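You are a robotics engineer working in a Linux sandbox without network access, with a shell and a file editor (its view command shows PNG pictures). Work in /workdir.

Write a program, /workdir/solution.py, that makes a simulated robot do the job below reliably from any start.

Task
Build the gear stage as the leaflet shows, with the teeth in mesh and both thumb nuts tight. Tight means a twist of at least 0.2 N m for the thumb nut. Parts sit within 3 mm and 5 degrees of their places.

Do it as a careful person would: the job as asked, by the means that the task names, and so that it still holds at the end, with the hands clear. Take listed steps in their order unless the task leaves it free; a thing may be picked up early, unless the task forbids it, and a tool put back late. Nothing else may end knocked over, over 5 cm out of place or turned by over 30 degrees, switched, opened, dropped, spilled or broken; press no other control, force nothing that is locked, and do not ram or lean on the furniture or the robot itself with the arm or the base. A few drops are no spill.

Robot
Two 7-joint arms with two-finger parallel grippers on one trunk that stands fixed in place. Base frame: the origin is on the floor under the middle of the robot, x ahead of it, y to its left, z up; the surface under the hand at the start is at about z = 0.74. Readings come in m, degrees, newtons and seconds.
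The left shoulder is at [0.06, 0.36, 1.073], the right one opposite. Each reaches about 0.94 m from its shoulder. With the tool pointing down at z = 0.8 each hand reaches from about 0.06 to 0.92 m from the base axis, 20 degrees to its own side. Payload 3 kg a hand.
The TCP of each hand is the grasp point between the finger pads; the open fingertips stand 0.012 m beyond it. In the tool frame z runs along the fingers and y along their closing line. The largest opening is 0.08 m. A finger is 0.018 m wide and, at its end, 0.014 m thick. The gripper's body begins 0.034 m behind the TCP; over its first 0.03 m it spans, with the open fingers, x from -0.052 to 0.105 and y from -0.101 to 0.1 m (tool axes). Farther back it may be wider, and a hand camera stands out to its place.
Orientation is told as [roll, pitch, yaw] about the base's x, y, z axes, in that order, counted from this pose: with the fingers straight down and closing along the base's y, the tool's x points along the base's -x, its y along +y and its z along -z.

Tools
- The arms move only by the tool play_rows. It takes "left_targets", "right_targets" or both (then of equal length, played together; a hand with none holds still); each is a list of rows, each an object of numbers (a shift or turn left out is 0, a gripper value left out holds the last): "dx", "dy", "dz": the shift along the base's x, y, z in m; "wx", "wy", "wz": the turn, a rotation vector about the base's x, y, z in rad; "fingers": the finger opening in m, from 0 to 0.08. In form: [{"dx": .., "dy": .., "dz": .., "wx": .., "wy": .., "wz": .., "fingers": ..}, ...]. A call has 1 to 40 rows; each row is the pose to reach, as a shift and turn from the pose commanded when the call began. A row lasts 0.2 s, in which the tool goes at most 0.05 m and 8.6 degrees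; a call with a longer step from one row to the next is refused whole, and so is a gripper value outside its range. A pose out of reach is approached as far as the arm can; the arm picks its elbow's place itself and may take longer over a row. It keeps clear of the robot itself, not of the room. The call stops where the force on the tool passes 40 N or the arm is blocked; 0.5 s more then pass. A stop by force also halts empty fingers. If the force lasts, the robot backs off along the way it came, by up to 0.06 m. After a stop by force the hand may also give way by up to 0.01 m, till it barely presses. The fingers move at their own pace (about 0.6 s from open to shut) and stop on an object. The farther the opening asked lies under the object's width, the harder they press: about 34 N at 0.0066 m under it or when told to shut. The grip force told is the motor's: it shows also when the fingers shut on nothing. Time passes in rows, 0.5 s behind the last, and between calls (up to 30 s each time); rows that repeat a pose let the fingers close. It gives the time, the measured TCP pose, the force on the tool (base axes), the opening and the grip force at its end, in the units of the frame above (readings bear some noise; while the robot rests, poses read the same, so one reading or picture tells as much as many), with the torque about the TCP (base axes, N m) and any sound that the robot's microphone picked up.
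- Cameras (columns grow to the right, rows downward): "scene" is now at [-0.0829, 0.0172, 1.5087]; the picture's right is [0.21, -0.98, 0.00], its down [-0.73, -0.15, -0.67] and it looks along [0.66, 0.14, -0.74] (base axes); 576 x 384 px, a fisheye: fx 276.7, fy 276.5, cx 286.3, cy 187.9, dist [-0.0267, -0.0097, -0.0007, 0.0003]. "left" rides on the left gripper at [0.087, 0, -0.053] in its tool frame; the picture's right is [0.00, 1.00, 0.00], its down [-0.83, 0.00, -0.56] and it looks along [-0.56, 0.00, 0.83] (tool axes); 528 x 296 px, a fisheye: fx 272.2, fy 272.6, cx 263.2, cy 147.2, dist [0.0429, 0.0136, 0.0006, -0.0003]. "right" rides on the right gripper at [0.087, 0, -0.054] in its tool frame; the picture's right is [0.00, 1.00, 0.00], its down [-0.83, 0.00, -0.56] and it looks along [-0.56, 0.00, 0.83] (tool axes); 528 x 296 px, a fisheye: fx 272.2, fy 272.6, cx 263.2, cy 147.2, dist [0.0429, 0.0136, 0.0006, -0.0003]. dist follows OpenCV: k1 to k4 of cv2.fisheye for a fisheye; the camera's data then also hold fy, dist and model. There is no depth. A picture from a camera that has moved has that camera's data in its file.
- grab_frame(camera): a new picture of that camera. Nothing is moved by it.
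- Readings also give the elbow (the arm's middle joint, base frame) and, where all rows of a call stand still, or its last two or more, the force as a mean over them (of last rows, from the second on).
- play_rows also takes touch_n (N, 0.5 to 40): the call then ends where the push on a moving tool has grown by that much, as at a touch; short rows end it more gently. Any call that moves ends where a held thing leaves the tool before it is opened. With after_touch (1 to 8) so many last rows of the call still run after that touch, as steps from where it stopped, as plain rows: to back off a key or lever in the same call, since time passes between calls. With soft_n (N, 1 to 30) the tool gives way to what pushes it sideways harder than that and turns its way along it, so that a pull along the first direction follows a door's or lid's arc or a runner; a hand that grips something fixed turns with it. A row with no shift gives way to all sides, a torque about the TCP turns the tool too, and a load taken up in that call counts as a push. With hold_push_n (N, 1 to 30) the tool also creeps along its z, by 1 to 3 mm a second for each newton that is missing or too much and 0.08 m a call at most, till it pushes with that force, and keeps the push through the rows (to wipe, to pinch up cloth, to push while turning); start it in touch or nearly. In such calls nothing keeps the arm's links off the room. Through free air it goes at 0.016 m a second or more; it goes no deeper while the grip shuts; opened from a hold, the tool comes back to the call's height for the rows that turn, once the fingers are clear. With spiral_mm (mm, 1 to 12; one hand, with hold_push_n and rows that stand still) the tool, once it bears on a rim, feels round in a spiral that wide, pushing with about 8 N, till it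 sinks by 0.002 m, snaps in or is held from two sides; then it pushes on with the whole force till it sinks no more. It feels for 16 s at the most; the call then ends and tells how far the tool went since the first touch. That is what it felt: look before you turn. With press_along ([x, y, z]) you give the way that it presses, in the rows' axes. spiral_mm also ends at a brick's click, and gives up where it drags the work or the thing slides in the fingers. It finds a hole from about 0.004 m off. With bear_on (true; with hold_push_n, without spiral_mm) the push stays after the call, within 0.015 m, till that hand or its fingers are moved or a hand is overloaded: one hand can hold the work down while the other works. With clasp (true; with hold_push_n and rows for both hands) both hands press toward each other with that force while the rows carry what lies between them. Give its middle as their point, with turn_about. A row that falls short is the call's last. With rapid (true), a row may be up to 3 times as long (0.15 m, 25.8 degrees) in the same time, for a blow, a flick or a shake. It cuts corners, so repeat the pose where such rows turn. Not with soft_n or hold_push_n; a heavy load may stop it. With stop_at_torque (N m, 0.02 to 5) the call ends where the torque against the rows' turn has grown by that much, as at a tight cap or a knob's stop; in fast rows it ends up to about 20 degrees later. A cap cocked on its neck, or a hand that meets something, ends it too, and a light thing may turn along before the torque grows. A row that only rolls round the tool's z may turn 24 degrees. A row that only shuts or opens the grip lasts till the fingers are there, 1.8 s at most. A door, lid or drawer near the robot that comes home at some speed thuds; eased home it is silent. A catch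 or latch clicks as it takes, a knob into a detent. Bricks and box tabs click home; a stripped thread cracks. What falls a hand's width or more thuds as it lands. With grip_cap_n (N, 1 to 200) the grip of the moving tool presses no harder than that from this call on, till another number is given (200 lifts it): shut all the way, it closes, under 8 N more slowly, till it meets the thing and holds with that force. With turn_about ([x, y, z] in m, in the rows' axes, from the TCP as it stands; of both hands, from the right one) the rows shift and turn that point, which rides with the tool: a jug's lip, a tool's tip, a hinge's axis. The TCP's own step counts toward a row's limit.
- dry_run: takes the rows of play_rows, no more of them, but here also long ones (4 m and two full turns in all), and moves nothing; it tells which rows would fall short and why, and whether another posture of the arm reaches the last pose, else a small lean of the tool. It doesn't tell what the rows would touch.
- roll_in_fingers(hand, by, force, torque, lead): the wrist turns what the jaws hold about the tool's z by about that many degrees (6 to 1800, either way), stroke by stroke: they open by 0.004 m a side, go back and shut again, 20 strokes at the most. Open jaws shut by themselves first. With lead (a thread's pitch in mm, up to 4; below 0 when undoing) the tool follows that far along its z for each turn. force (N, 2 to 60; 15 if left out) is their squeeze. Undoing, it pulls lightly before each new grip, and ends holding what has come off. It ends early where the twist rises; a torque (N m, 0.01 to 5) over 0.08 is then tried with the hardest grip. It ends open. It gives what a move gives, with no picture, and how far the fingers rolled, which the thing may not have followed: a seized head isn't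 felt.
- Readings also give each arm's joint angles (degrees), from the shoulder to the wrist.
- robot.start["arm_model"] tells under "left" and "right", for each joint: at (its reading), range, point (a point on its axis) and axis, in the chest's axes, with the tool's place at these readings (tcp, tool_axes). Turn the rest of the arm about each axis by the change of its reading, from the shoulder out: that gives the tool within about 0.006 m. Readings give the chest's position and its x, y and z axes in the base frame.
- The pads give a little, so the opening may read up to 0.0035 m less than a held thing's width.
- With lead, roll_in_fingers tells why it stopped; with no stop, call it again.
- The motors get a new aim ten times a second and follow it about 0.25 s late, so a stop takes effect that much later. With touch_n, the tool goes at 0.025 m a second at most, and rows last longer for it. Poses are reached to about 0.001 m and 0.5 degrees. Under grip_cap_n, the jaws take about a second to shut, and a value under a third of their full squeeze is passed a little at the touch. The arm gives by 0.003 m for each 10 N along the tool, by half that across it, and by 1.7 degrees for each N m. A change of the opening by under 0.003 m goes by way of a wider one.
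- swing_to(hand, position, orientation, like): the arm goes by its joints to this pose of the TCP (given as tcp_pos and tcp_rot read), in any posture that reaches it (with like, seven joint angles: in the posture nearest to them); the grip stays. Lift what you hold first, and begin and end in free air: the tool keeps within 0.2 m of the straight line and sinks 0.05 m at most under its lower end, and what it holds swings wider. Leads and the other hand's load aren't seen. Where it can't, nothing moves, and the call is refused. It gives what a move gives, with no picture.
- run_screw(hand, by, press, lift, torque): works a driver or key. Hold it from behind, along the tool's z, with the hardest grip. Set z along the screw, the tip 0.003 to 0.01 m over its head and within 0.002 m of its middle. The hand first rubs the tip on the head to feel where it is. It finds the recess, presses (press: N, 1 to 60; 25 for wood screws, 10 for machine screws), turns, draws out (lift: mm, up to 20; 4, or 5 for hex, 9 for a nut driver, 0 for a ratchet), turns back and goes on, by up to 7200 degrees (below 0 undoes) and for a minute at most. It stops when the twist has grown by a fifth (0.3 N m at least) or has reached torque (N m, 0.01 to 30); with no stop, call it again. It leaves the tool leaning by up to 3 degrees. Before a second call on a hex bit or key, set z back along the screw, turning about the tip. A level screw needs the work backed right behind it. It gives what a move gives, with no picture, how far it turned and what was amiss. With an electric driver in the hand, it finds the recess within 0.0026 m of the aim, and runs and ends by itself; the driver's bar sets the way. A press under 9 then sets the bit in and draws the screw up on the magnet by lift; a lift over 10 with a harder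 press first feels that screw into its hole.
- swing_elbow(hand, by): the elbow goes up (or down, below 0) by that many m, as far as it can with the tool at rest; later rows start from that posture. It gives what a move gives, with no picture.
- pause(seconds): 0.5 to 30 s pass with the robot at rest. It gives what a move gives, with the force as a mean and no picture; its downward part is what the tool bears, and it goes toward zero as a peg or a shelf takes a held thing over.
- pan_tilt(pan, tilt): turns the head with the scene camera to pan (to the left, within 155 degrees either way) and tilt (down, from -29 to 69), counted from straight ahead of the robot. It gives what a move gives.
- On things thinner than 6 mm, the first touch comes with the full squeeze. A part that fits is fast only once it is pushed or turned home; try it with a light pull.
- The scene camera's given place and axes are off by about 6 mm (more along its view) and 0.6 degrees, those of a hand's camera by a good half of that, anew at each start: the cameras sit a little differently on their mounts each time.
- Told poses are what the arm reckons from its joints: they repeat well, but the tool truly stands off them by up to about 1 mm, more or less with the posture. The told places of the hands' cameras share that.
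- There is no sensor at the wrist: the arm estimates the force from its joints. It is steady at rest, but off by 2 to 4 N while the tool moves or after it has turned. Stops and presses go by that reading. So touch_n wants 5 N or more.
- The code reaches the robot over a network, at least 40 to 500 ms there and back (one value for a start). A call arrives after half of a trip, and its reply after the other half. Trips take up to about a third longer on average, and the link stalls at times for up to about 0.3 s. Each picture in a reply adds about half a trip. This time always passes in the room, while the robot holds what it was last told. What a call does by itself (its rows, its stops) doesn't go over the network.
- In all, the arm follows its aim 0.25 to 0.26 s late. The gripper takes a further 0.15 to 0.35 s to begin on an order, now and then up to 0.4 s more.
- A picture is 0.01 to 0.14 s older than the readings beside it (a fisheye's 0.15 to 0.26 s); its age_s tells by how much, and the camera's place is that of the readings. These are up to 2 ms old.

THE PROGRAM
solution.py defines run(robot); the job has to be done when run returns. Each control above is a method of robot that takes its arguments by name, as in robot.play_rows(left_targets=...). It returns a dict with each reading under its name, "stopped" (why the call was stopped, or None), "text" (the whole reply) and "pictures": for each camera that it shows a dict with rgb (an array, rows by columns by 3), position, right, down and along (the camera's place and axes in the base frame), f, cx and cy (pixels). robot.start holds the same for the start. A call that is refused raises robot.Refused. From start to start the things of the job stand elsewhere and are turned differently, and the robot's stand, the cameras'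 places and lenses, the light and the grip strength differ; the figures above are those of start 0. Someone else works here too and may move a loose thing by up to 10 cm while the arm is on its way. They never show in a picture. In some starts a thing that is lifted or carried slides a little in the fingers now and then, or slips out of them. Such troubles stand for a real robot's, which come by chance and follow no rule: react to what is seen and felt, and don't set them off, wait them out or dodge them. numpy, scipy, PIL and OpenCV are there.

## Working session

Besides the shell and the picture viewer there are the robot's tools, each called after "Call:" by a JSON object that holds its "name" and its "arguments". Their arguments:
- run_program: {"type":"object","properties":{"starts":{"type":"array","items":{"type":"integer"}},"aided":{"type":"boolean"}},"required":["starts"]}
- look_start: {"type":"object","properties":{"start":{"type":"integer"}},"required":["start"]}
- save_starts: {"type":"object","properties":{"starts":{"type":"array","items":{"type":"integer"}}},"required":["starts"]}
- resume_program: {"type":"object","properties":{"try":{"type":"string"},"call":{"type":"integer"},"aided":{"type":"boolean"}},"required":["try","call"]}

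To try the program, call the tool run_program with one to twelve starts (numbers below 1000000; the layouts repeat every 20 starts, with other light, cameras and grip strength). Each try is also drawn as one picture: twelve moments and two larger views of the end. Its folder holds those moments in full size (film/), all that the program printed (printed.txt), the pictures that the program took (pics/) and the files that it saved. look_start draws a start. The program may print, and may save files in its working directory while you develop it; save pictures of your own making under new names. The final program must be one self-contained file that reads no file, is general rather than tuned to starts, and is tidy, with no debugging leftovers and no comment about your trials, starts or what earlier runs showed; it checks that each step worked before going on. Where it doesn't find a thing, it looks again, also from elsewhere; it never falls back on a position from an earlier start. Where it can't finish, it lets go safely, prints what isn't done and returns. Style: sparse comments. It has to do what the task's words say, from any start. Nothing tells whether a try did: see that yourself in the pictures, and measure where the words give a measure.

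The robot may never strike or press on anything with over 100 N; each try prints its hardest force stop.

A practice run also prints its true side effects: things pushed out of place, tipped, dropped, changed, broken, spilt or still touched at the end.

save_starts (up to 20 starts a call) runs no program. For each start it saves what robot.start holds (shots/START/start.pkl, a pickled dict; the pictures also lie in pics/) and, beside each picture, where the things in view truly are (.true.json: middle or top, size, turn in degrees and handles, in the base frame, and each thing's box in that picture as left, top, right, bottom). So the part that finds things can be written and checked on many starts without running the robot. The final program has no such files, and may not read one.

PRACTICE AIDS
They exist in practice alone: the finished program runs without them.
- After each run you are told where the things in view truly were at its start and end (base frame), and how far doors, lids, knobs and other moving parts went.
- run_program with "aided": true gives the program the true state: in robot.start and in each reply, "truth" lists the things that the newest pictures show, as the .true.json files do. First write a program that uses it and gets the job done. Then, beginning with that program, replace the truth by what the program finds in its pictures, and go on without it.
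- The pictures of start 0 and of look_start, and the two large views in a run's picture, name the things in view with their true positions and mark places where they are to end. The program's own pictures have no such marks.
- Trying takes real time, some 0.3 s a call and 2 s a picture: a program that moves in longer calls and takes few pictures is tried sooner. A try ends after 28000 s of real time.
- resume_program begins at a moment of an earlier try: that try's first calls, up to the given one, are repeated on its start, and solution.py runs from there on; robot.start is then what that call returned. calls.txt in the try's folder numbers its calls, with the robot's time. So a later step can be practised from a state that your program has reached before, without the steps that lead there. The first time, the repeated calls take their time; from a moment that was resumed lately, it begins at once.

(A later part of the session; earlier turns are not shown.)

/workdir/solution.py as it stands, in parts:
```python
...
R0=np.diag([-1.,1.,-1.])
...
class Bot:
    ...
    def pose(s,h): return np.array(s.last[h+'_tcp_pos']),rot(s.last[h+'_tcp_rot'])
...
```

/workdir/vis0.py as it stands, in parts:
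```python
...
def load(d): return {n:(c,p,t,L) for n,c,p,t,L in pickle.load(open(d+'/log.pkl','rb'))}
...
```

View /workdir/tmp/a.png

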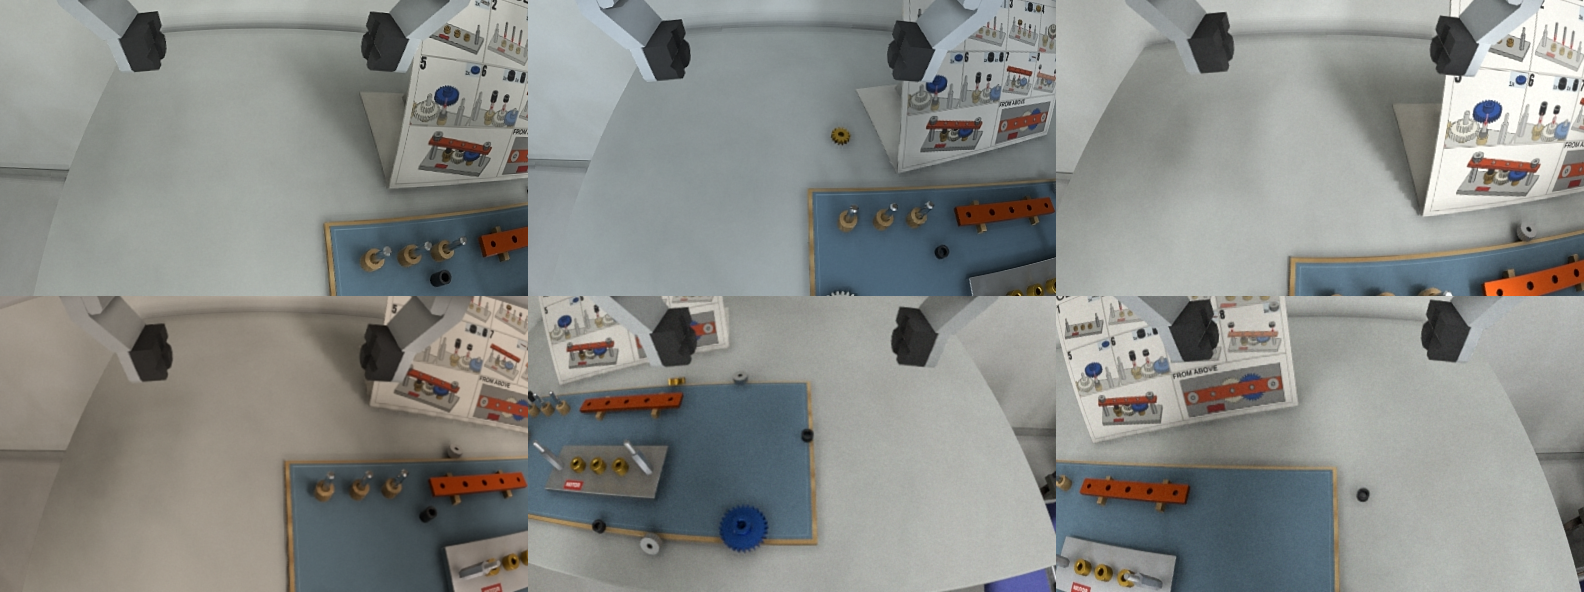

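```bash
cd /workdir; mkdir -p src
cat > src/a_geom.py <<'EOF'
"""Builds the gear stage of the leaflet: pins, gears, spacers, bridge bar and thumb nuts."""
import itertools

import cv2
import numpy as np
from scipy import ndimage
from scipy.spatial.transform import Rotation

MM = 1e-3
UP = np.array([0.0, 0.0, 1.0])
TOOL_DOWN = np.diag([-1.0, 1.0, -1.0])

# The kit, in the frame of the gear plate: origin on the table under its middle, y toward the motor label.
TABLE_Z = 0.74
BOARD_TOP, PLATE_TOP, BUSH_TOP, SHOULDER, STUD_TOP = 0.009, 0.021, 0.037, 0.070, 0.092
PIN_FOOT, PIN_TOP, HOLDER_TOP, BAR_REST = 0.023, 0.081, 0.025, 0.021
BOARD_X, BOARD_HALF, PLATE_HALF = 0.05, (0.14, 0.32), (0.042, 0.108)
AXLES = {"motor": 0.042, "middle": 0.0, "output": -0.042}
STUDS = (0.088, -0.088)
HOLDERS = [(0.135, 0.17), (0.135, 0.22), (0.135, 0.27)]
BAR_X, BAR_HALF = 0.13, (0.014, 0.106, 0.004)
LEAFLET_HALF, LEAFLET_LENGTH, LEAFLET_LEAN = 0.21, 0.302, np.radians(29)

# Round parts as tiers of (radius, bottom, top, teeth) about their middle, and the radius of the bore.
SHAPES = {
    "pin": ([(0.005, -0.029, 0.029, 0)], 0.0),
    "pinion": ([(0.016, -0.005, 0.005, 14)], 0.0054),
    "double gear": ([(0.030, -0.0105, -0.0005, 28), (0.016, -0.0005, 0.0105, 14)], 0.0054),
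    "output gear": ([(0.030, -0.0105, -0.0005, 28), (0.0115, -0.0005, 0.0105, 0)], 0.0054),
    "short spacer": ([(0.009, -0.0055, 0.0055, 0)], 0.0056),
    "long spacer": ([(0.009, -0.011, 0.011, 0)], 0.0056),
    "nut": ([(0.013, -0.008, 0.008, 0)], 0.004),
}


def unit(v):
    v = np.asarray(v, float)
    return v / (np.linalg.norm(v, axis=-1, keepdims=True) + 1e-12)


def turn(rotvec):
    return Rotation.from_rotvec(rotvec).as_matrix()


def yawed(degrees):
    return turn(UP * np.radians(degrees))


def tool_axes(angles):
    """Tool axes for (roll, pitch, yaw) in degrees."""
    return Rotation.from_euler("xyz", angles, degrees=True).as_matrix() @ TOOL_DOWN


def angle_between(a, b):
    return float(np.degrees(np.arccos(np.clip(unit(a) @ unit(b), -1, 1))))


def axes_along(z):
    """Some right-handed axes whose third is z."""
    x = unit(np.cross([0.0, 1.0, 0.0] if abs(z[1]) < 0.9 else [1.0, 0.0, 0.0], z))
    return np.column_stack([x, np.cross(z, x), z])


class Frame:
    def __init__(self, pos, axes=None):
        self.pos = np.array(pos, float)
        self.axes = np.eye(3) if axes is None else np.array(axes, float)

    def out(self, points):
        return np.asarray(points, float) @ self.axes.T + self.pos

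    def into(self, points):
        return (np.asarray(points, float) - self.pos) @ self.axes

    def times(self, other):
        return Frame(self.out(other.pos), self.axes @ other.axes)

    def inverse(self):
        return Frame(-self.pos @ self.axes, self.axes.T)

    def nudged(self, shift, rotvec=(0.0, 0.0, 0.0)):
        return Frame(self.pos + shift, turn(rotvec) @ self.axes)

    @property
    def axis(self):
        return self.axes[:, 2]

    @property
    def yaw(self):
        return float(np.degrees(np.arctan2(self.axes[1, 0], self.axes[0, 0])))
EOF
cat > src/d_room.py <<'EOF'


class Box:
    def __init__(self, frame, middle, half, margin=0.0):
        self.frame, self.half, self.margin = frame.times(Frame(middle)), np.array(half, float), margin
        self.reach = np.linalg.norm(half)

    def excess(self, local):
        return np.abs(local) - self.half

    def distance(self, points):
        q = self.excess(self.frame.into(points))
        return np.linalg.norm(np.maximum(q, 0), axis=-1) + np.minimum(q.max(-1), 0) - self.margin


class Cylinder(Box):
    def __init__(self, frame, xy, radius, bottom, top, margin=0.0):
        super().__init__(frame, (*xy, (bottom + top) / 2), (radius, (top - bottom) / 2), margin)

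    def excess(self, local):
        return np.stack([np.hypot(local[..., 0], local[..., 1]), np.abs(local[..., 2])], -1) - self.half


def solids_of(kind, frame):
    if kind == "bar":
        return [Box(frame, (0, 0, 0), BAR_HALF)]
    return [Cylinder(frame, (0, 0), r, bottom, top) for r, bottom, top, _ in SHAPES[kind][0]]


def fixture_solids(kit):
    solids = [Box(kit, (0, 0, PLATE_TOP / 2), (*PLATE_HALF, PLATE_TOP / 2))]
    solids += [Cylinder(kit, (0, y), 0.011, 0, BUSH_TOP) for y in AXLES.values()]
    solids += [Cylinder(kit, (0, y), r, 0, top) for y in STUDS for r, top in ((0.0075, SHOULDER), (0.004, STUD_TOP))]
    solids += [Cylinder(kit, xy, 0.011, 0, HOLDER_TOP) for xy in HOLDERS]
    return solids + [Box(kit, (BAR_X, y, BAR_REST / 2), (0.022, 0.005, BAR_REST / 2)) for y in (-0.06, 0.06)]


def ground_solids(kit):
    return [Box(kit, (0, 0, -0.1), (2, 2, 0.1)), Box(kit, (BOARD_X, 0, 0), (*BOARD_HALF, BOARD_TOP))]


def leaflet_solids(leaflet):
    """The leaflet's frame lies on the middle of its lower edge, with x pointing behind it."""
    sheet = leaflet.times(Frame((0, 0, 0), turn((0, LEAFLET_LEAN, 0))))
    return [Box(sheet, (0.02, 0, LEAFLET_LENGTH / 2), (0.02, LEAFLET_HALF, LEAFLET_LENGTH / 2), 0.005),
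            Box(leaflet, (0.17, 0, 0.12), (0.03, LEAFLET_HALF, 0.12), 0.005)]


def box_skin(low, high, spacing):
    ticks = [np.linspace(a, b, int(np.ceil((b - a) / spacing)) + 1) for a, b in zip(low, high)]
    points = np.stack(np.meshgrid(*ticks, indexing="ij"), -1).reshape(-1, 3)
    return points[(np.isclose(points, low) | np.isclose(points, high)).any(1)]


def round_skin(radius, bottom, top, spacing):
    a = np.linspace(0, 2 * np.pi, int(2 * np.pi * radius / spacing) + 4)
    z = np.linspace(bottom, top, int((top - bottom) / spacing) + 2)
    return np.array([(radius * np.cos(t), radius * np.sin(t), h) for t in a for h in z])


def body_skin(spacing):
    """Points on the gripper's body, its camera and the wrist, in the tool frame."""
    camera = box_skin((-0.0135, -0.021, -0.0135), (0.0135, 0.021, 0.0135), spacing) @ turn((0, np.radians(-34), 0)).T
    lump = box_skin((0.0, -0.025, -0.16), (0.10, 0.025, -0.112), 0.015) @ yawed(135).T
    return np.vstack([
        box_skin((-0.022, -0.102, -0.042), (0.022, 0.102, -0.036), spacing),
        box_skin((-0.028, -0.104, -0.125), (0.028, 0.104, -0.046), 2 * spacing),
        box_skin((-0.053, -0.019, -0.086), (-0.03, 0.019, -0.045), spacing),
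        box_skin((0.03, -0.006, -0.10), (0.08, 0.006, -0.068), spacing),
        camera + (0.094, 0, -0.068), lump,
        round_skin(0.05, -0.16, -0.10, 0.015), round_skin(0.068, -0.29, -0.165, 0.02)])


def finger_skin(narrow, wide):
    """Points on the room that the fingers sweep between two openings."""
    a, b = narrow / 2, wide / 2
    one = np.vstack([box_skin((-0.009, a, -0.009), (0.009, b + 0.0145, 0.012), 0.003),
                     box_skin((-0.0105, a + 0.004, -0.022), (0.0105, b + 0.021, -0.011), 0.004),
                     box_skin((-0.0105, a + 0.004, -0.037), (0.0105, b + 0.027, -0.022), 0.004)])
    return np.vstack([one, one * (1, -1, 1)])


BODY, COARSE_BODY = body_skin(0.004), body_skin(0.008)


def clearance(points, solids, enough=0.05):
    middle = points.mean(0)
    spread = np.linalg.norm(points - middle, axis=1).max()
    near = [s for s in solids if s.distance(middle) < spread + enough]
    return min([enough] + [s.distance(points).min() for s in near])
EOF
cat > src/e_hand.py <<'EOF'


class Trouble(Exception):
    """A step did not go as it should."""


class Hand:
    """One arm, with the pose last commanded: a position and (roll, pitch, yaw), the yaw not wrapped."""

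    def __init__(self, robot, side):
        self.robot, self.side, self.reply = robot, side, robot.start
        self.sign = 1 if side == "left" else -1
        model = robot.start["arm_model"][side]
        self.shoulder = np.array(model["point"][0]) + robot.start["chest position"]
        self.wrist_range = model["range"][6]
        self.pos, self.angles = None, np.zeros(3)
        self.fingers = self.read("opening")
        self.mount = np.zeros(6)
        self.resync()

    def read(self, name):
        return self.reply[f"{self.side}_{name}"]

    @property
    def measured(self):
        return Frame(self.read("tcp_pos"), tool_axes(self.read("tcp_rot")))

    def azimuth(self, pos):
        return np.degrees(np.arctan2(pos[1] - self.shoulder[1], pos[0] - self.shoulder[0]))

    def resync(self):
        self.pos, self.angles = np.array(self.read("tcp_pos")), np.array(self.read("tcp_rot"))
        by_wrist = self.azimuth(self.pos) + self.sign * self.read("joint angles")[6]
        self.angles[2] += 360 * round((by_wrist - self.angles[2]) / 360)

    def yaw_range(self, pos, spare=15):
        low, high = sorted(self.azimuth(pos) + self.sign * np.array(self.wrist_range))
        return low + spare, high - spare

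    def yaw_at(self, pos, yaw, spare=15):
        """The given yaw, wrapped so that the wrist allows it there, or None."""
        low, high = self.yaw_range(pos, spare)
        yaw = low + (yaw - low) % 360
        return yaw if yaw <= high else None

    def reaches(self, pos, angles=(0, 0, 0)):
        wrist = np.asarray(pos) - 0.21 * tool_axes(angles)[:, 2] - self.shoulder
        return 0.17 < np.hypot(np.hypot(*wrist[:2]) - 0.088, wrist[2]) < 0.695

    def play(self, poses, fingers=None, **options):
        """Plays poses as rows; tells whether they all ran."""
        for first in range(0, len(poses), 20):
            batch, start, rows = poses[first:first + 20], tool_axes(self.angles), []
            for pos, angles in batch:
                spin = Rotation.from_matrix(tool_axes(angles) @ start.T).as_rotvec()
                rows.append(dict(zip(("dx", "dy", "dz", "wx", "wy", "wz"), map(float, (*(pos - self.pos), *spin)))))
                if fingers is not None:
                    rows[-1]["fingers"] = self.fingers = float(np.clip(fingers, 0, 0.08))
            self.reply = self.robot.play_rows(**{f"{self.side}_targets": rows}, **options)
            stopped = self.reply["stopped"]
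            if stopped and "row's line" in stopped and "touch_n" in options:
                way = unit(batch[-1][0] - self.pos)
                self.pos = self.pos + way * ((self.measured.pos - self.pos) @ way)
            elif stopped or "hold_push_n" in options or "soft_n" in options:
                self.resync()
            else:
                self.pos, self.angles = batch[-1]
            if stopped:
                return False
        return True

    def go(self, pos=None, angles=None, fingers=None, step=0.04, via=(), **options):
        poses, here = [], (self.pos, self.angles)
        for there in (*via, (pos, angles)):
            there = [np.array(old if new is None else new, float) for old, new in zip(here, there)]
            poses += between(here, there, step)
            here = there
        return self.play(poses, fingers, **options)

    def grip(self, opening):
        self.play([(self.pos, self.angles)], opening)
        return self.read("opening")


def between(a, b, step, degrees=8.0):
    count = int(max(1, np.ceil(np.linalg.norm(b[0] - a[0]) / step), np.ceil(np.abs(b[1] - a[1]).sum() / degrees)))
    return [(a[0] + (b[0] - a[0]) * f, a[1] + (b[1] - a[1]) * f) for f in np.arange(1, count + 1) / count]


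def route(hand, pos, angles, solids, back, cargo=(), height=0.89):
    """Corner poses of a free way: up, across (drawn back from the leaflet if need be) and down."""
    skin = np.vstack([COARSE_BODY, finger_skin(0.0, 0.08)[::3], *cargo])
    start, goal = (hand.pos, hand.angles), (np.array(pos, float), np.array(angles, float))

    def raised(pose, z, retreat=0.0):
        return np.append(pose[0][:2], max(pose[0][2], z)) + retreat * back, pose[1]

    def room(corners):
        poses = [p for a, b in zip(corners, corners[1:]) for p in between(a, b, 0.025, 12)]
        if not all(hand.reaches(*p) for p in poses[:-1]):
            return -1.0
        return min(clearance(Frame(p, tool_axes(a)).out(skin), solids, 0.02) for p, a in poses)

    best, best_room = None, -np.inf
    pulls = sorted(itertools.product((0.0, 0.07, 0.15, 0.25), repeat=2), key=sum)
    for z, (first, last) in itertools.product((height, 1.06), pulls):
        corners = [raised(start, z), raised(start, z, first), raised(goal, z, last), raised(goal, z)]
        corners = [c for i, c in enumerate(corners) if i == 0 or not same_pose(c, corners[i - 1])]
        have = room(corners) if len(corners) > 1 else 1.0
        if have > best_room:
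            best, best_room = corners, have
        if have >= min(0.015, room([corners[0]] * 2), room([corners[-1]] * 2)) - 0.001 and have > 0:
            break
    corners = [start, *best, goal]
    return [c for i, c in enumerate(corners) if i and not same_pose(c, corners[i - 1])] or [goal]


def same_pose(a, b):
    return np.allclose(a[0], b[0], atol=1e-5) and np.allclose(a[1], b[1], atol=1e-3)
EOF
cat > collect.py <<'EOF'


import pickle,time
def run(robot):
    H={s:Hand(robot,s) for s in ('left','right')}; log=[]; known={}
    def note(truth):
        for t in truth or []:
            if t['name'] in ('gear plate','gear stage leaflet'): known[t['name']]=t
            else:
                for k,o in list(known.items()):
                    if o['name']==t['name'] and np.linalg.norm(np.subtract(o['centre'],t['centre']))<0.012: del known[k]
                known[t['name'],tuple(t['centre'])]=t
    def snap(h,name):
        r=robot.grab_frame(camera=h.side); note(r.get('truth'))
        log.append((name,h.side,r['pictures'][h.side],r.get('truth'),{k:v for k,v in h.reply.items() if k not in('pictures','text')}))
    note(robot.start['truth'])
    for h in H.values(): h.go([0.40,0.27*h.sign,1.1],[0,18,0])
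    for h in H.values(): snap(h,'high')
    kit=Frame(known['gear plate']['centre'][:2]+[0.74]); lf=known['gear stage leaflet']
    A=yawed(lf['yaw']+90); leaf=Frame(np.array(lf['centre'][:2]+[0.74])-0.0965*A[:,0],A)
    solids=leaflet_solids(leaf); back=-A[:,0]
    def travel(h,p,a,f=None):
        w=route(h,p,a,solids,back); ok=h.go(*w[-1],via=w[:-1],fingers=f)
        if not ok: print('STOP',h.reply['stopped'])
    def park(h): travel(h,[0.36,0.46*h.sign,1.0],[0,0,0])
    for h in H.values(): park(h)
    for h in H.values():
        s=h.sign
        for k,(x,y,pt) in enumerate(((-0.06,0.27,12),(0.12,0.27,0),(0.12 if s>0 else -0.06,0.0,0 if s>0 else 12))):
            p=kit.out([x,y*s,0.21])
            travel(h,p,[0,pt,0]); snap(h,'mid%d'%k)
        for k,(yaw,z) in enumerate(((-30,0.13),(45,0.15),(120,0.13),(195,0.15))):
            travel(h,kit.out([0,0,z]),[0,0,-s*yaw]); snap(h,'cal%d'%k)
        parts=[t for t in known.values() if t['name'] not in ('gear plate','gear stage leaflet','gear kit board','axle pin','bridge bar') and (t['centre'][1]-kit.pos[1])*s>0]
        for i,t in enumerate(parts):
            p=np.array(t['centre'][:2]+[0.85 if np.linalg.norm(np.subtract(t['centre'],kit.pos)[:2])<0.16 else 0.835])
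            def room(p,yaw): return clearance(Frame(p,tool_axes([0,0,yaw])).out(BODY),solids)
            ys=[y for y in (0,-s*45,-s*90,s*45,-s*135,-s*180) if room(p,y)>0.01 and h.yaw_at(p,y) is not None]
            if not ys: p[2]=0.88; p[0]-=0.04; ys=[0]
            y0=ys[0]
            travel(h,p,[0,0,y0]); snap(h,'A %s %.3f %.3f'%(t['name'],*t['centre'][:2]))
            q=p+yawed(y0)@[0.05,0,0.0]
            if room(q,y0)<0.01 or not h.reaches(q): q=p+yawed(y0)@[-0.05,0,0]
            q[2]=max(q[2],0.85)
            travel(h,q,[0,0,y0]); snap(h,'B %s %.3f %.3f'%(t['name'],*t['centre'][:2]))
            far=[y for y in ys if 40<abs(y-y0)<100]
            if far:
                travel(h,p,[0,0,max(far,key=lambda y:abs(y-y0))]); snap(h,'C %s %.3f %.3f'%(t['name'],*t['centre'][:2]))
        if s>0:
            for k,y in enumerate((-0.042,0,0.042)):
                p=kit.out([*HOLDERS[k],0.062])
                travel(h,p+[0,0,0.06],[0,0,-90],0.03)
                if k==0: snap(h,'pins')
                h.go(p,step=0.02); o1=h.grip(0); travel(h,kit.out([0,y,0.10]),[0,0,-90]); o2=h.read('opening'); snap(h,'heldpin%d'%k)
                tr=[(t['centre'],t['tilt']) for t in log[-1][3] if t['name']=='axle pin' and t['centre'][2]>0.80]
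                ok=h.go(kit.out([0,y,0.075]),touch_n=8,step=0.005); print('pin',k,o1,o2,tr,round(h.pos[2],4)); h.grip(0.03)
            travel(h,kit.out([0,0,0.15]),[0,0,-90],0.08); snap(h,'pinsin')
        park(h)
    pickle.dump(log,open('log.pkl','wb'))
EOF
cat src/a_geom.py src/d_room.py src/e_hand.py collect.py > solution.py; python3 -c "
import solution as s; print(len(s.BODY),len(s.COARSE_BODY),len(s.finger_skin(0.02,0.04)))"
```

```text
4106 1504 1428
```

Call:
{"name": "run_program", "arguments": {"starts": [20,22], "aided": true}}

```text
start 20: the program ran to its end; ended at 198 s after 108 calls; force stops 0; side effects: none; picture: runs/008_start20/film.png
truly, at the start (base frame, m): axle pin middle [0.54, 0.14, 0.778], turned -90.0 degrees; axle pin middle [0.54, 0.19, 0.778], turned -90.0 degrees; axle pin middle [0.54, 0.24, 0.778], turned -90.0 degrees; brass pinion middle [0.351, 0.28, 0.754], turned 139.0 degrees; double gear middle [0.421, 0.201, 0.759], turned 89.0 degrees; output gear middle [0.307, -0.209, 0.758], turned -9.0 degrees; short spacer middle [0.613, -0.109, 0.745], turned -48.0 degrees; long spacer middle [0.506, 0.152, 0.76], turned -91.0 degrees; bridge bar middle [0.535, -0.03, 0.765], turned -90.0 degrees; thumb nut middle [0.545, -0.168, 0.757], turned 46.0 degrees; thumb nut middle [0.46, -0.336, 0.757], turned 81.0 degrees; gear stage leaflet middle [0.737, -0.019, 0.873], turned -90.0 degrees; gear kit board middle [0.455, -0.03, 0.754], turned -90.0 degrees; gear plate middle [0.405, -0.03, 0.79], turned -90.0 degrees
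truly, at the end (base frame, m): axle pin middle [0.405, -0.072, 0.792], turned -90.0 degrees; axle pin middle [0.405, -0.03, 0.792], turned -90.0 degrees; axle pin middle [0.405, 0.012, 0.792], turned -90.0 degrees; brass pinion middle [0.351, 0.28, 0.754], turned 139.0 degrees; double gear middle [0.421, 0.201, 0.759], turned 89.0 degrees; output gear middle [0.307, -0.209, 0.758], turned -9.0 degrees; short spacer middle [0.282, -0.028, 0.745], turned 114.0 degrees; short spacer middle [0.613, -0.109, 0.745], turned -48.0 degrees; long spacer middle [0.506, 0.152, 0.76], turned -91.0 degrees; bridge bar middle [0.535, -0.03, 0.765], turned -90.0 degrees; thumb nut middle [0.545, -0.168, 0.757], turned 46.0 degrees; thumb nut middle [0.46, -0.336, 0.757], turned 81.0 degrees
pin 0 0.0094 0.0094 [([0.404, -0.072, 0.816], 0)] 0.815
pin 1 0.0094 0.0094 [([0.404, -0.03, 0.815], 0)] 0.815
pin 2 0.0094 0.0094 [([0.405, 0.012, 0.816], 0)] 0.815

start 22: the program ran to its end; ended at 179 s after 110 calls; force stops 0; side effects: none; picture: runs/008_start22/film.png
truly, at the start (base frame, m): axle pin middle [0.69, 0.19, 0.778], turned -90.0 degrees; axle pin middle [0.69, 0.24, 0.778], turned -90.0 degrees; axle pin middle [0.69, 0.29, 0.778], turned -90.0 degrees; brass pinion middle [0.748, -0.056, 0.753], turned -104.0 degrees; double gear middle [0.612, 0.286, 0.759], turned 33.0 degrees; output gear middle [0.482, -0.211, 0.759], turned -40.0 degrees; short spacer middle [0.62, -0.291, 0.754], turned 81.0 degrees; short spacer middle [0.468, -0.005, 0.754], turned -24.0 degrees; long spacer middle [0.735, 0.336, 0.76], turned -17.0 degrees; bridge bar middle [0.685, 0.02, 0.765], turned -90.0 degrees; thumb nut middle [0.741, -0.179, 0.757],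 turned 175.0 degrees; thumb nut middle [0.456, -0.093, 0.752], turned -95.0 degrees; gear plate middle [0.555, 0.02, 0.79], turned -90.0 degrees; gear kit board middle [0.605, 0.02, 0.754], turned -90.0 degrees; gear stage leaflet middle [0.913, 0.087, 0.873], turned -79.0 degrees
truly, at the end (base frame, m): axle pin middle [0.555, -0.022, 0.792], turned -90.0 degrees; axle pin middle [0.555, 0.02, 0.792], turned -106.0 degrees; axle pin middle [0.555, 0.062, 0.792], turned -90.0 degrees; brass pinion middle [0.748, -0.056, 0.753], turned -104.0 degrees; double gear middle [0.612, 0.286, 0.759], turned 33.0 degrees; output gear middle [0.482, -0.211, 0.759], turned -40.0 degrees; short spacer middle [0.62, -0.291, 0.754], turned 81.0 degrees; short spacer middle [0.468, -0.005, 0.754], turned -24.0 degrees; long spacer middle [0.735, 0.336, 0.76], turned -17.0 degrees; bridge bar middle [0.685, 0.02, 0.765], turned -90.0 degrees; thumb nut middle [0.456, -0.093, 0.752], turned -95.0 degrees
pin 0 0.009 0.009 [([0.554, -0.023, 0.816], 0)] 0.815
pin 1 0.009 0.009 [([0.555, 0.02, 0.815], 0)] 0.817
pin 2 0.009 0.009 [([0.555, 0.062, 0.816], 0)] 0.8162
```

```bash
cd /workdir
cat > sheet.py <<'EOF'
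import pickle,sys,numpy as np,cv2
L=pickle.load(open(sys.argv[1]+'/log.pkl','rb')); pre=tuple(sys.argv[2].split(','))
ims=[cv2.putText(np.ascontiguousarray(p['rgb'][::-1,::-1,::-1]),n+' '+s,(5,285),0,0.5,(0,255,255),1) for n,s,p,t,r in L if n.startswith(pre)]
while len(ims)%3: ims.append(ims[0]*0)
cv2.imwrite('tmp/a.png',np.vstack([np.hstack(ims[i:i+3]) for i in range(0,len(ims),3)]))
EOF
python3 sheet.py runs/008_start22 high,mid,cal0,cal1,heldpin1,"A thumb nut 0.456"
```

```text
(no output)
```

View /workdir/tmp/a.png

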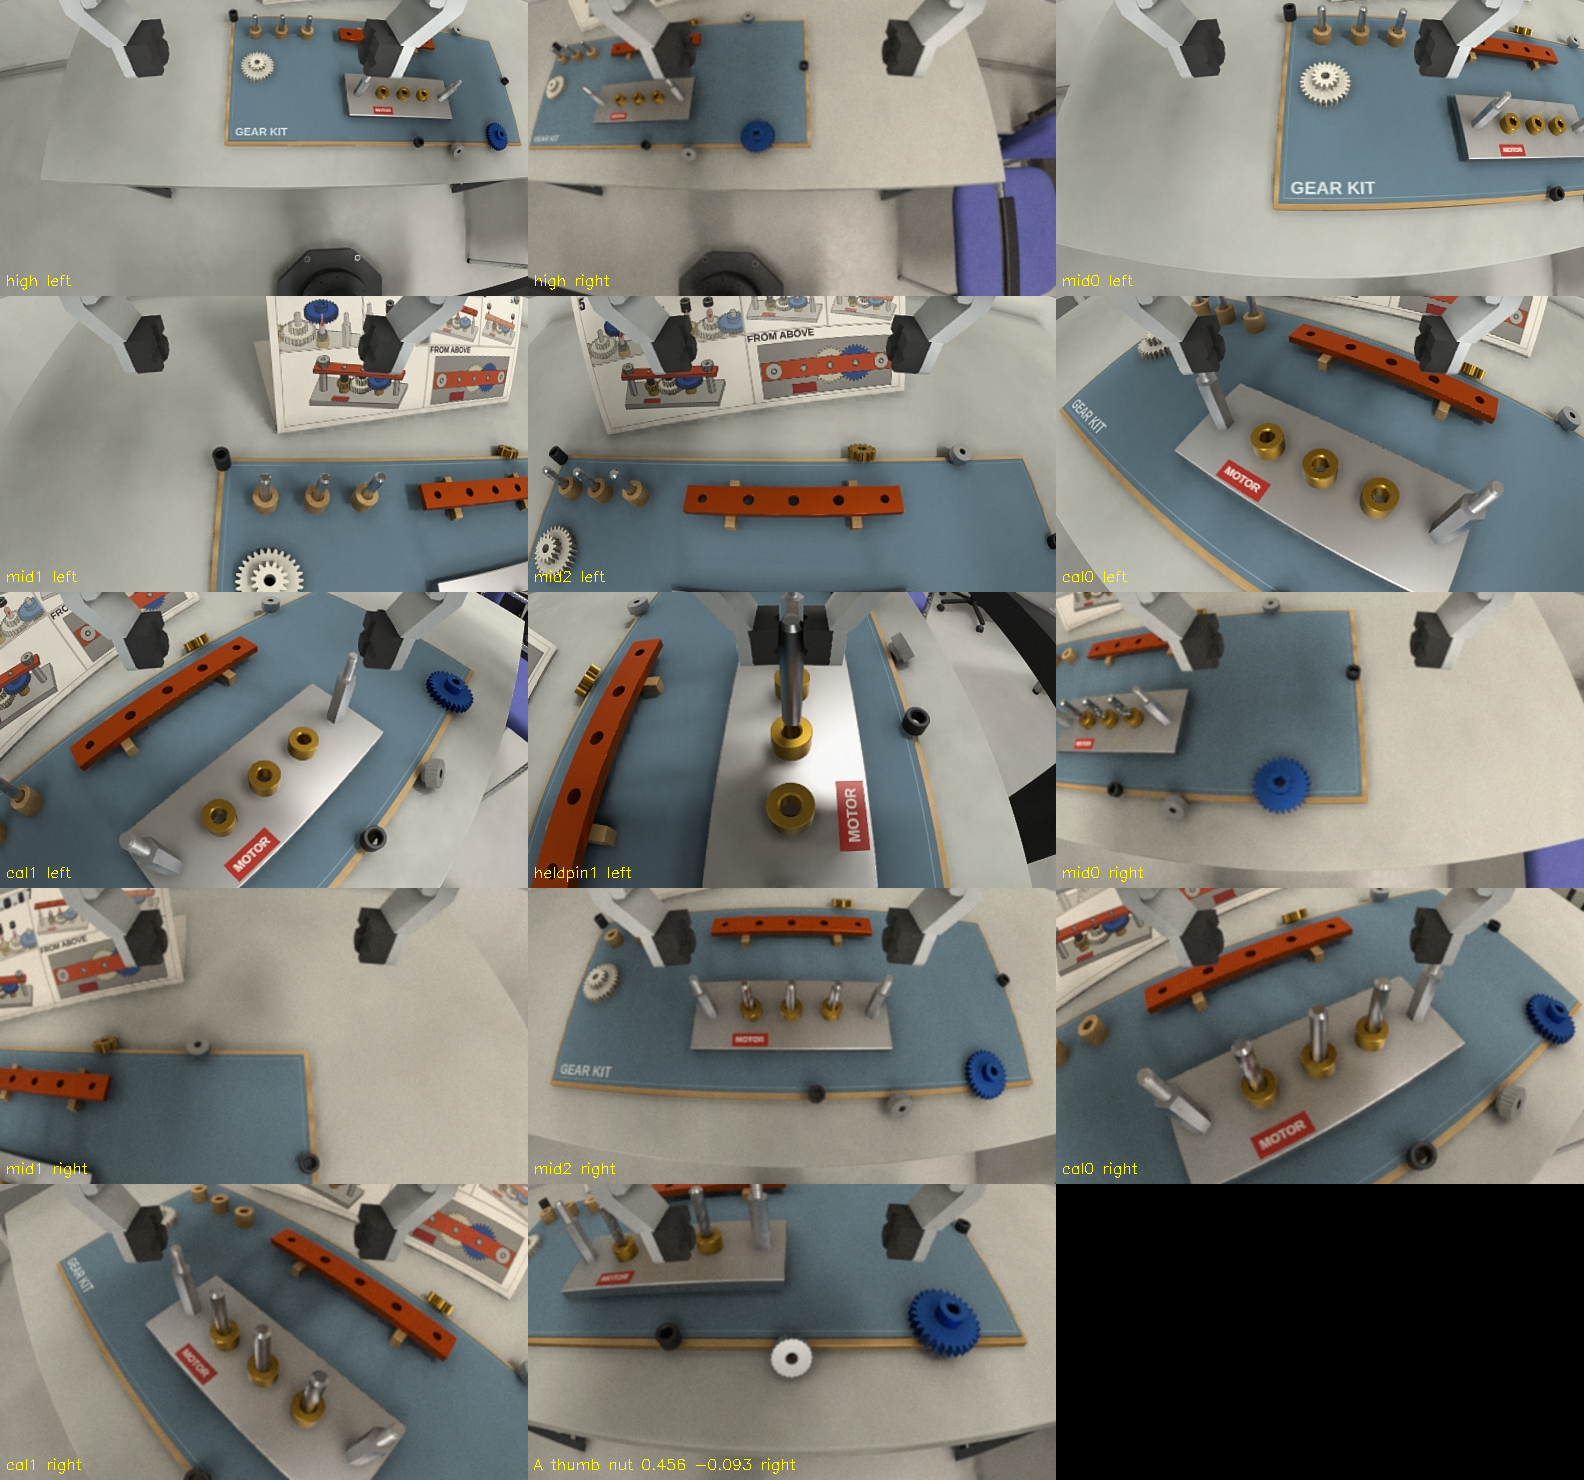

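```bash
cd /workdir; python3 - <<'EOF'
s=open('collect.py').read()
s=s.replace("h.go([0.40,0.27*h.sign,1.1],[0,18,0])","h.go([0.42,0.25*h.sign,1.1],[0,5,0])")
a=s.index("        if s>0:\n            for k,y in enumerate((-0.042"); b=s.index("        park(h)\n    pickle")
pins=s[a:b]
new='''        park(h)
    for h in H.values():
        s=h.sign
'''+pins.replace("print('pin',k,o1,o2,tr,round(h.pos[2],4))","(h.pos[2]>0.8172 or abs(o1-o2)>0.0003 or tr[0][1]!=0 or abs(tr[0][0][2]-0.816)>0.0012) and print('pin',k,o1,o2,tr,round(h.pos[2],4))").replace("tr=[(t['centre'],t['tilt']) for t in log[-1][3] if t['name']=='axle pin' and t['centre'][2]>0.80]","tr=[(t['centre'],t['tilt']) for t in log[-1][3] if t['name']=='axle pin' and t['centre'][2]>0.80]+[(None,99)]")+'''
        allp=[t for t in known.values() if t['name'] not in ('gear plate','gear stage leaflet','gear kit board','axle pin','bridge bar')]
        parts=[t for t in allp if (t['centre'][1]-kit.pos[1])*s>0 and t['tilt']==0]
        np.random.default_rng(int(abs(h.reply['t'])*10)).shuffle(parts)
        for t in parts[:2]:
            kind=t['name'].replace('thumb ','').replace('brass ',''); tiers=SHAPES[kind][0]; w=2*tiers[-1][0]
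            z=t['foot_top_z'][0]+(0.0135 if len(tiers)==1 else 0.0235)+(0.004 if kind=='long spacer' else 0)
            p=np.array(t['centre'][:2]+[z])
            obs=solids+fixture_solids(kit)+[Cylinder(kit,(0,y),0.005,0,PIN_TOP) for y in AXLES.values()]+solids_of('bar',Frame(kit.out([BAR_X,0,0.025])))
            for o in allp:
                if o is not t: obs+=[Cylinder(Frame(o['centre']),(0,0),o['size'][0]/2+0.002,-0.012,0.012)]
            sk=np.vstack([BODY,finger_skin(w,w+0.016)])
            ys=[y for y in (-s*90,0,-s*45,s*45,-s*135,-s*180) if h.yaw_at(p,y) is not None and min(clearance(Frame(p+[0,0,dz],tool_axes([0,0,y])).out(sk),obs) for dz in (0,0.04,0.08,0.12))>0.004]
            if not ys: continue
            y=ys[0]; travel(h,np.append(p[:2],0.86),[0,0,y],w+0.016); snap(h,'pre %s %.3f %.3f'%(t['name'],*t['centre'][:2]))
            now=[o for o in log[-1][3] if o['name']==t['name'] and np.linalg.norm(np.subtract(o['centre'],t['centre']))<0.002]
            if not now: print('moved',t['name'],t['centre']); continue
            h.go(p,step=0.02); o1=h.grip(0)
            travel(h,kit.out([0,0,0.112+(z-t['foot_top_z'][0]-0.0135)]),[0,0,-s*90]); snap(h,'held %s %.4f'%(t['name'],z-t['centre'][2]))
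            o2=h.read('opening'); cur=min([o for o in log[-1][3] if o['name']==t['name']] or [t],key=lambda o:np.linalg.norm(o['centre']-h.pos))
            off=np.array(cur['centre'])-h.pos+[0,0,z-t['centre'][2]]
            if np.abs(off).max()>0.0016 or cur['tilt']>1 or abs(o1-o2)>0.0005: print('held',t['name'],o1,o2,off.round(4),cur['tilt'],h.reply['text'].split('\\n')[-1])
            travel(h,np.append(p[:2],0.86),[0,0,y]); h.go(p+[0,0,0.012],step=0.02); h.go(p,touch_n=8); h.grip(w+0.016); h.go(p+[0,0,0.1])
'''
open('collect.py','w').write(s[:a]+new+s[b:])
EOF
cat src/a_geom.py src/d_room.py src/e_hand.py collect.py > solution.py; python3 -c "import solution"
```

```text
(no output)
```

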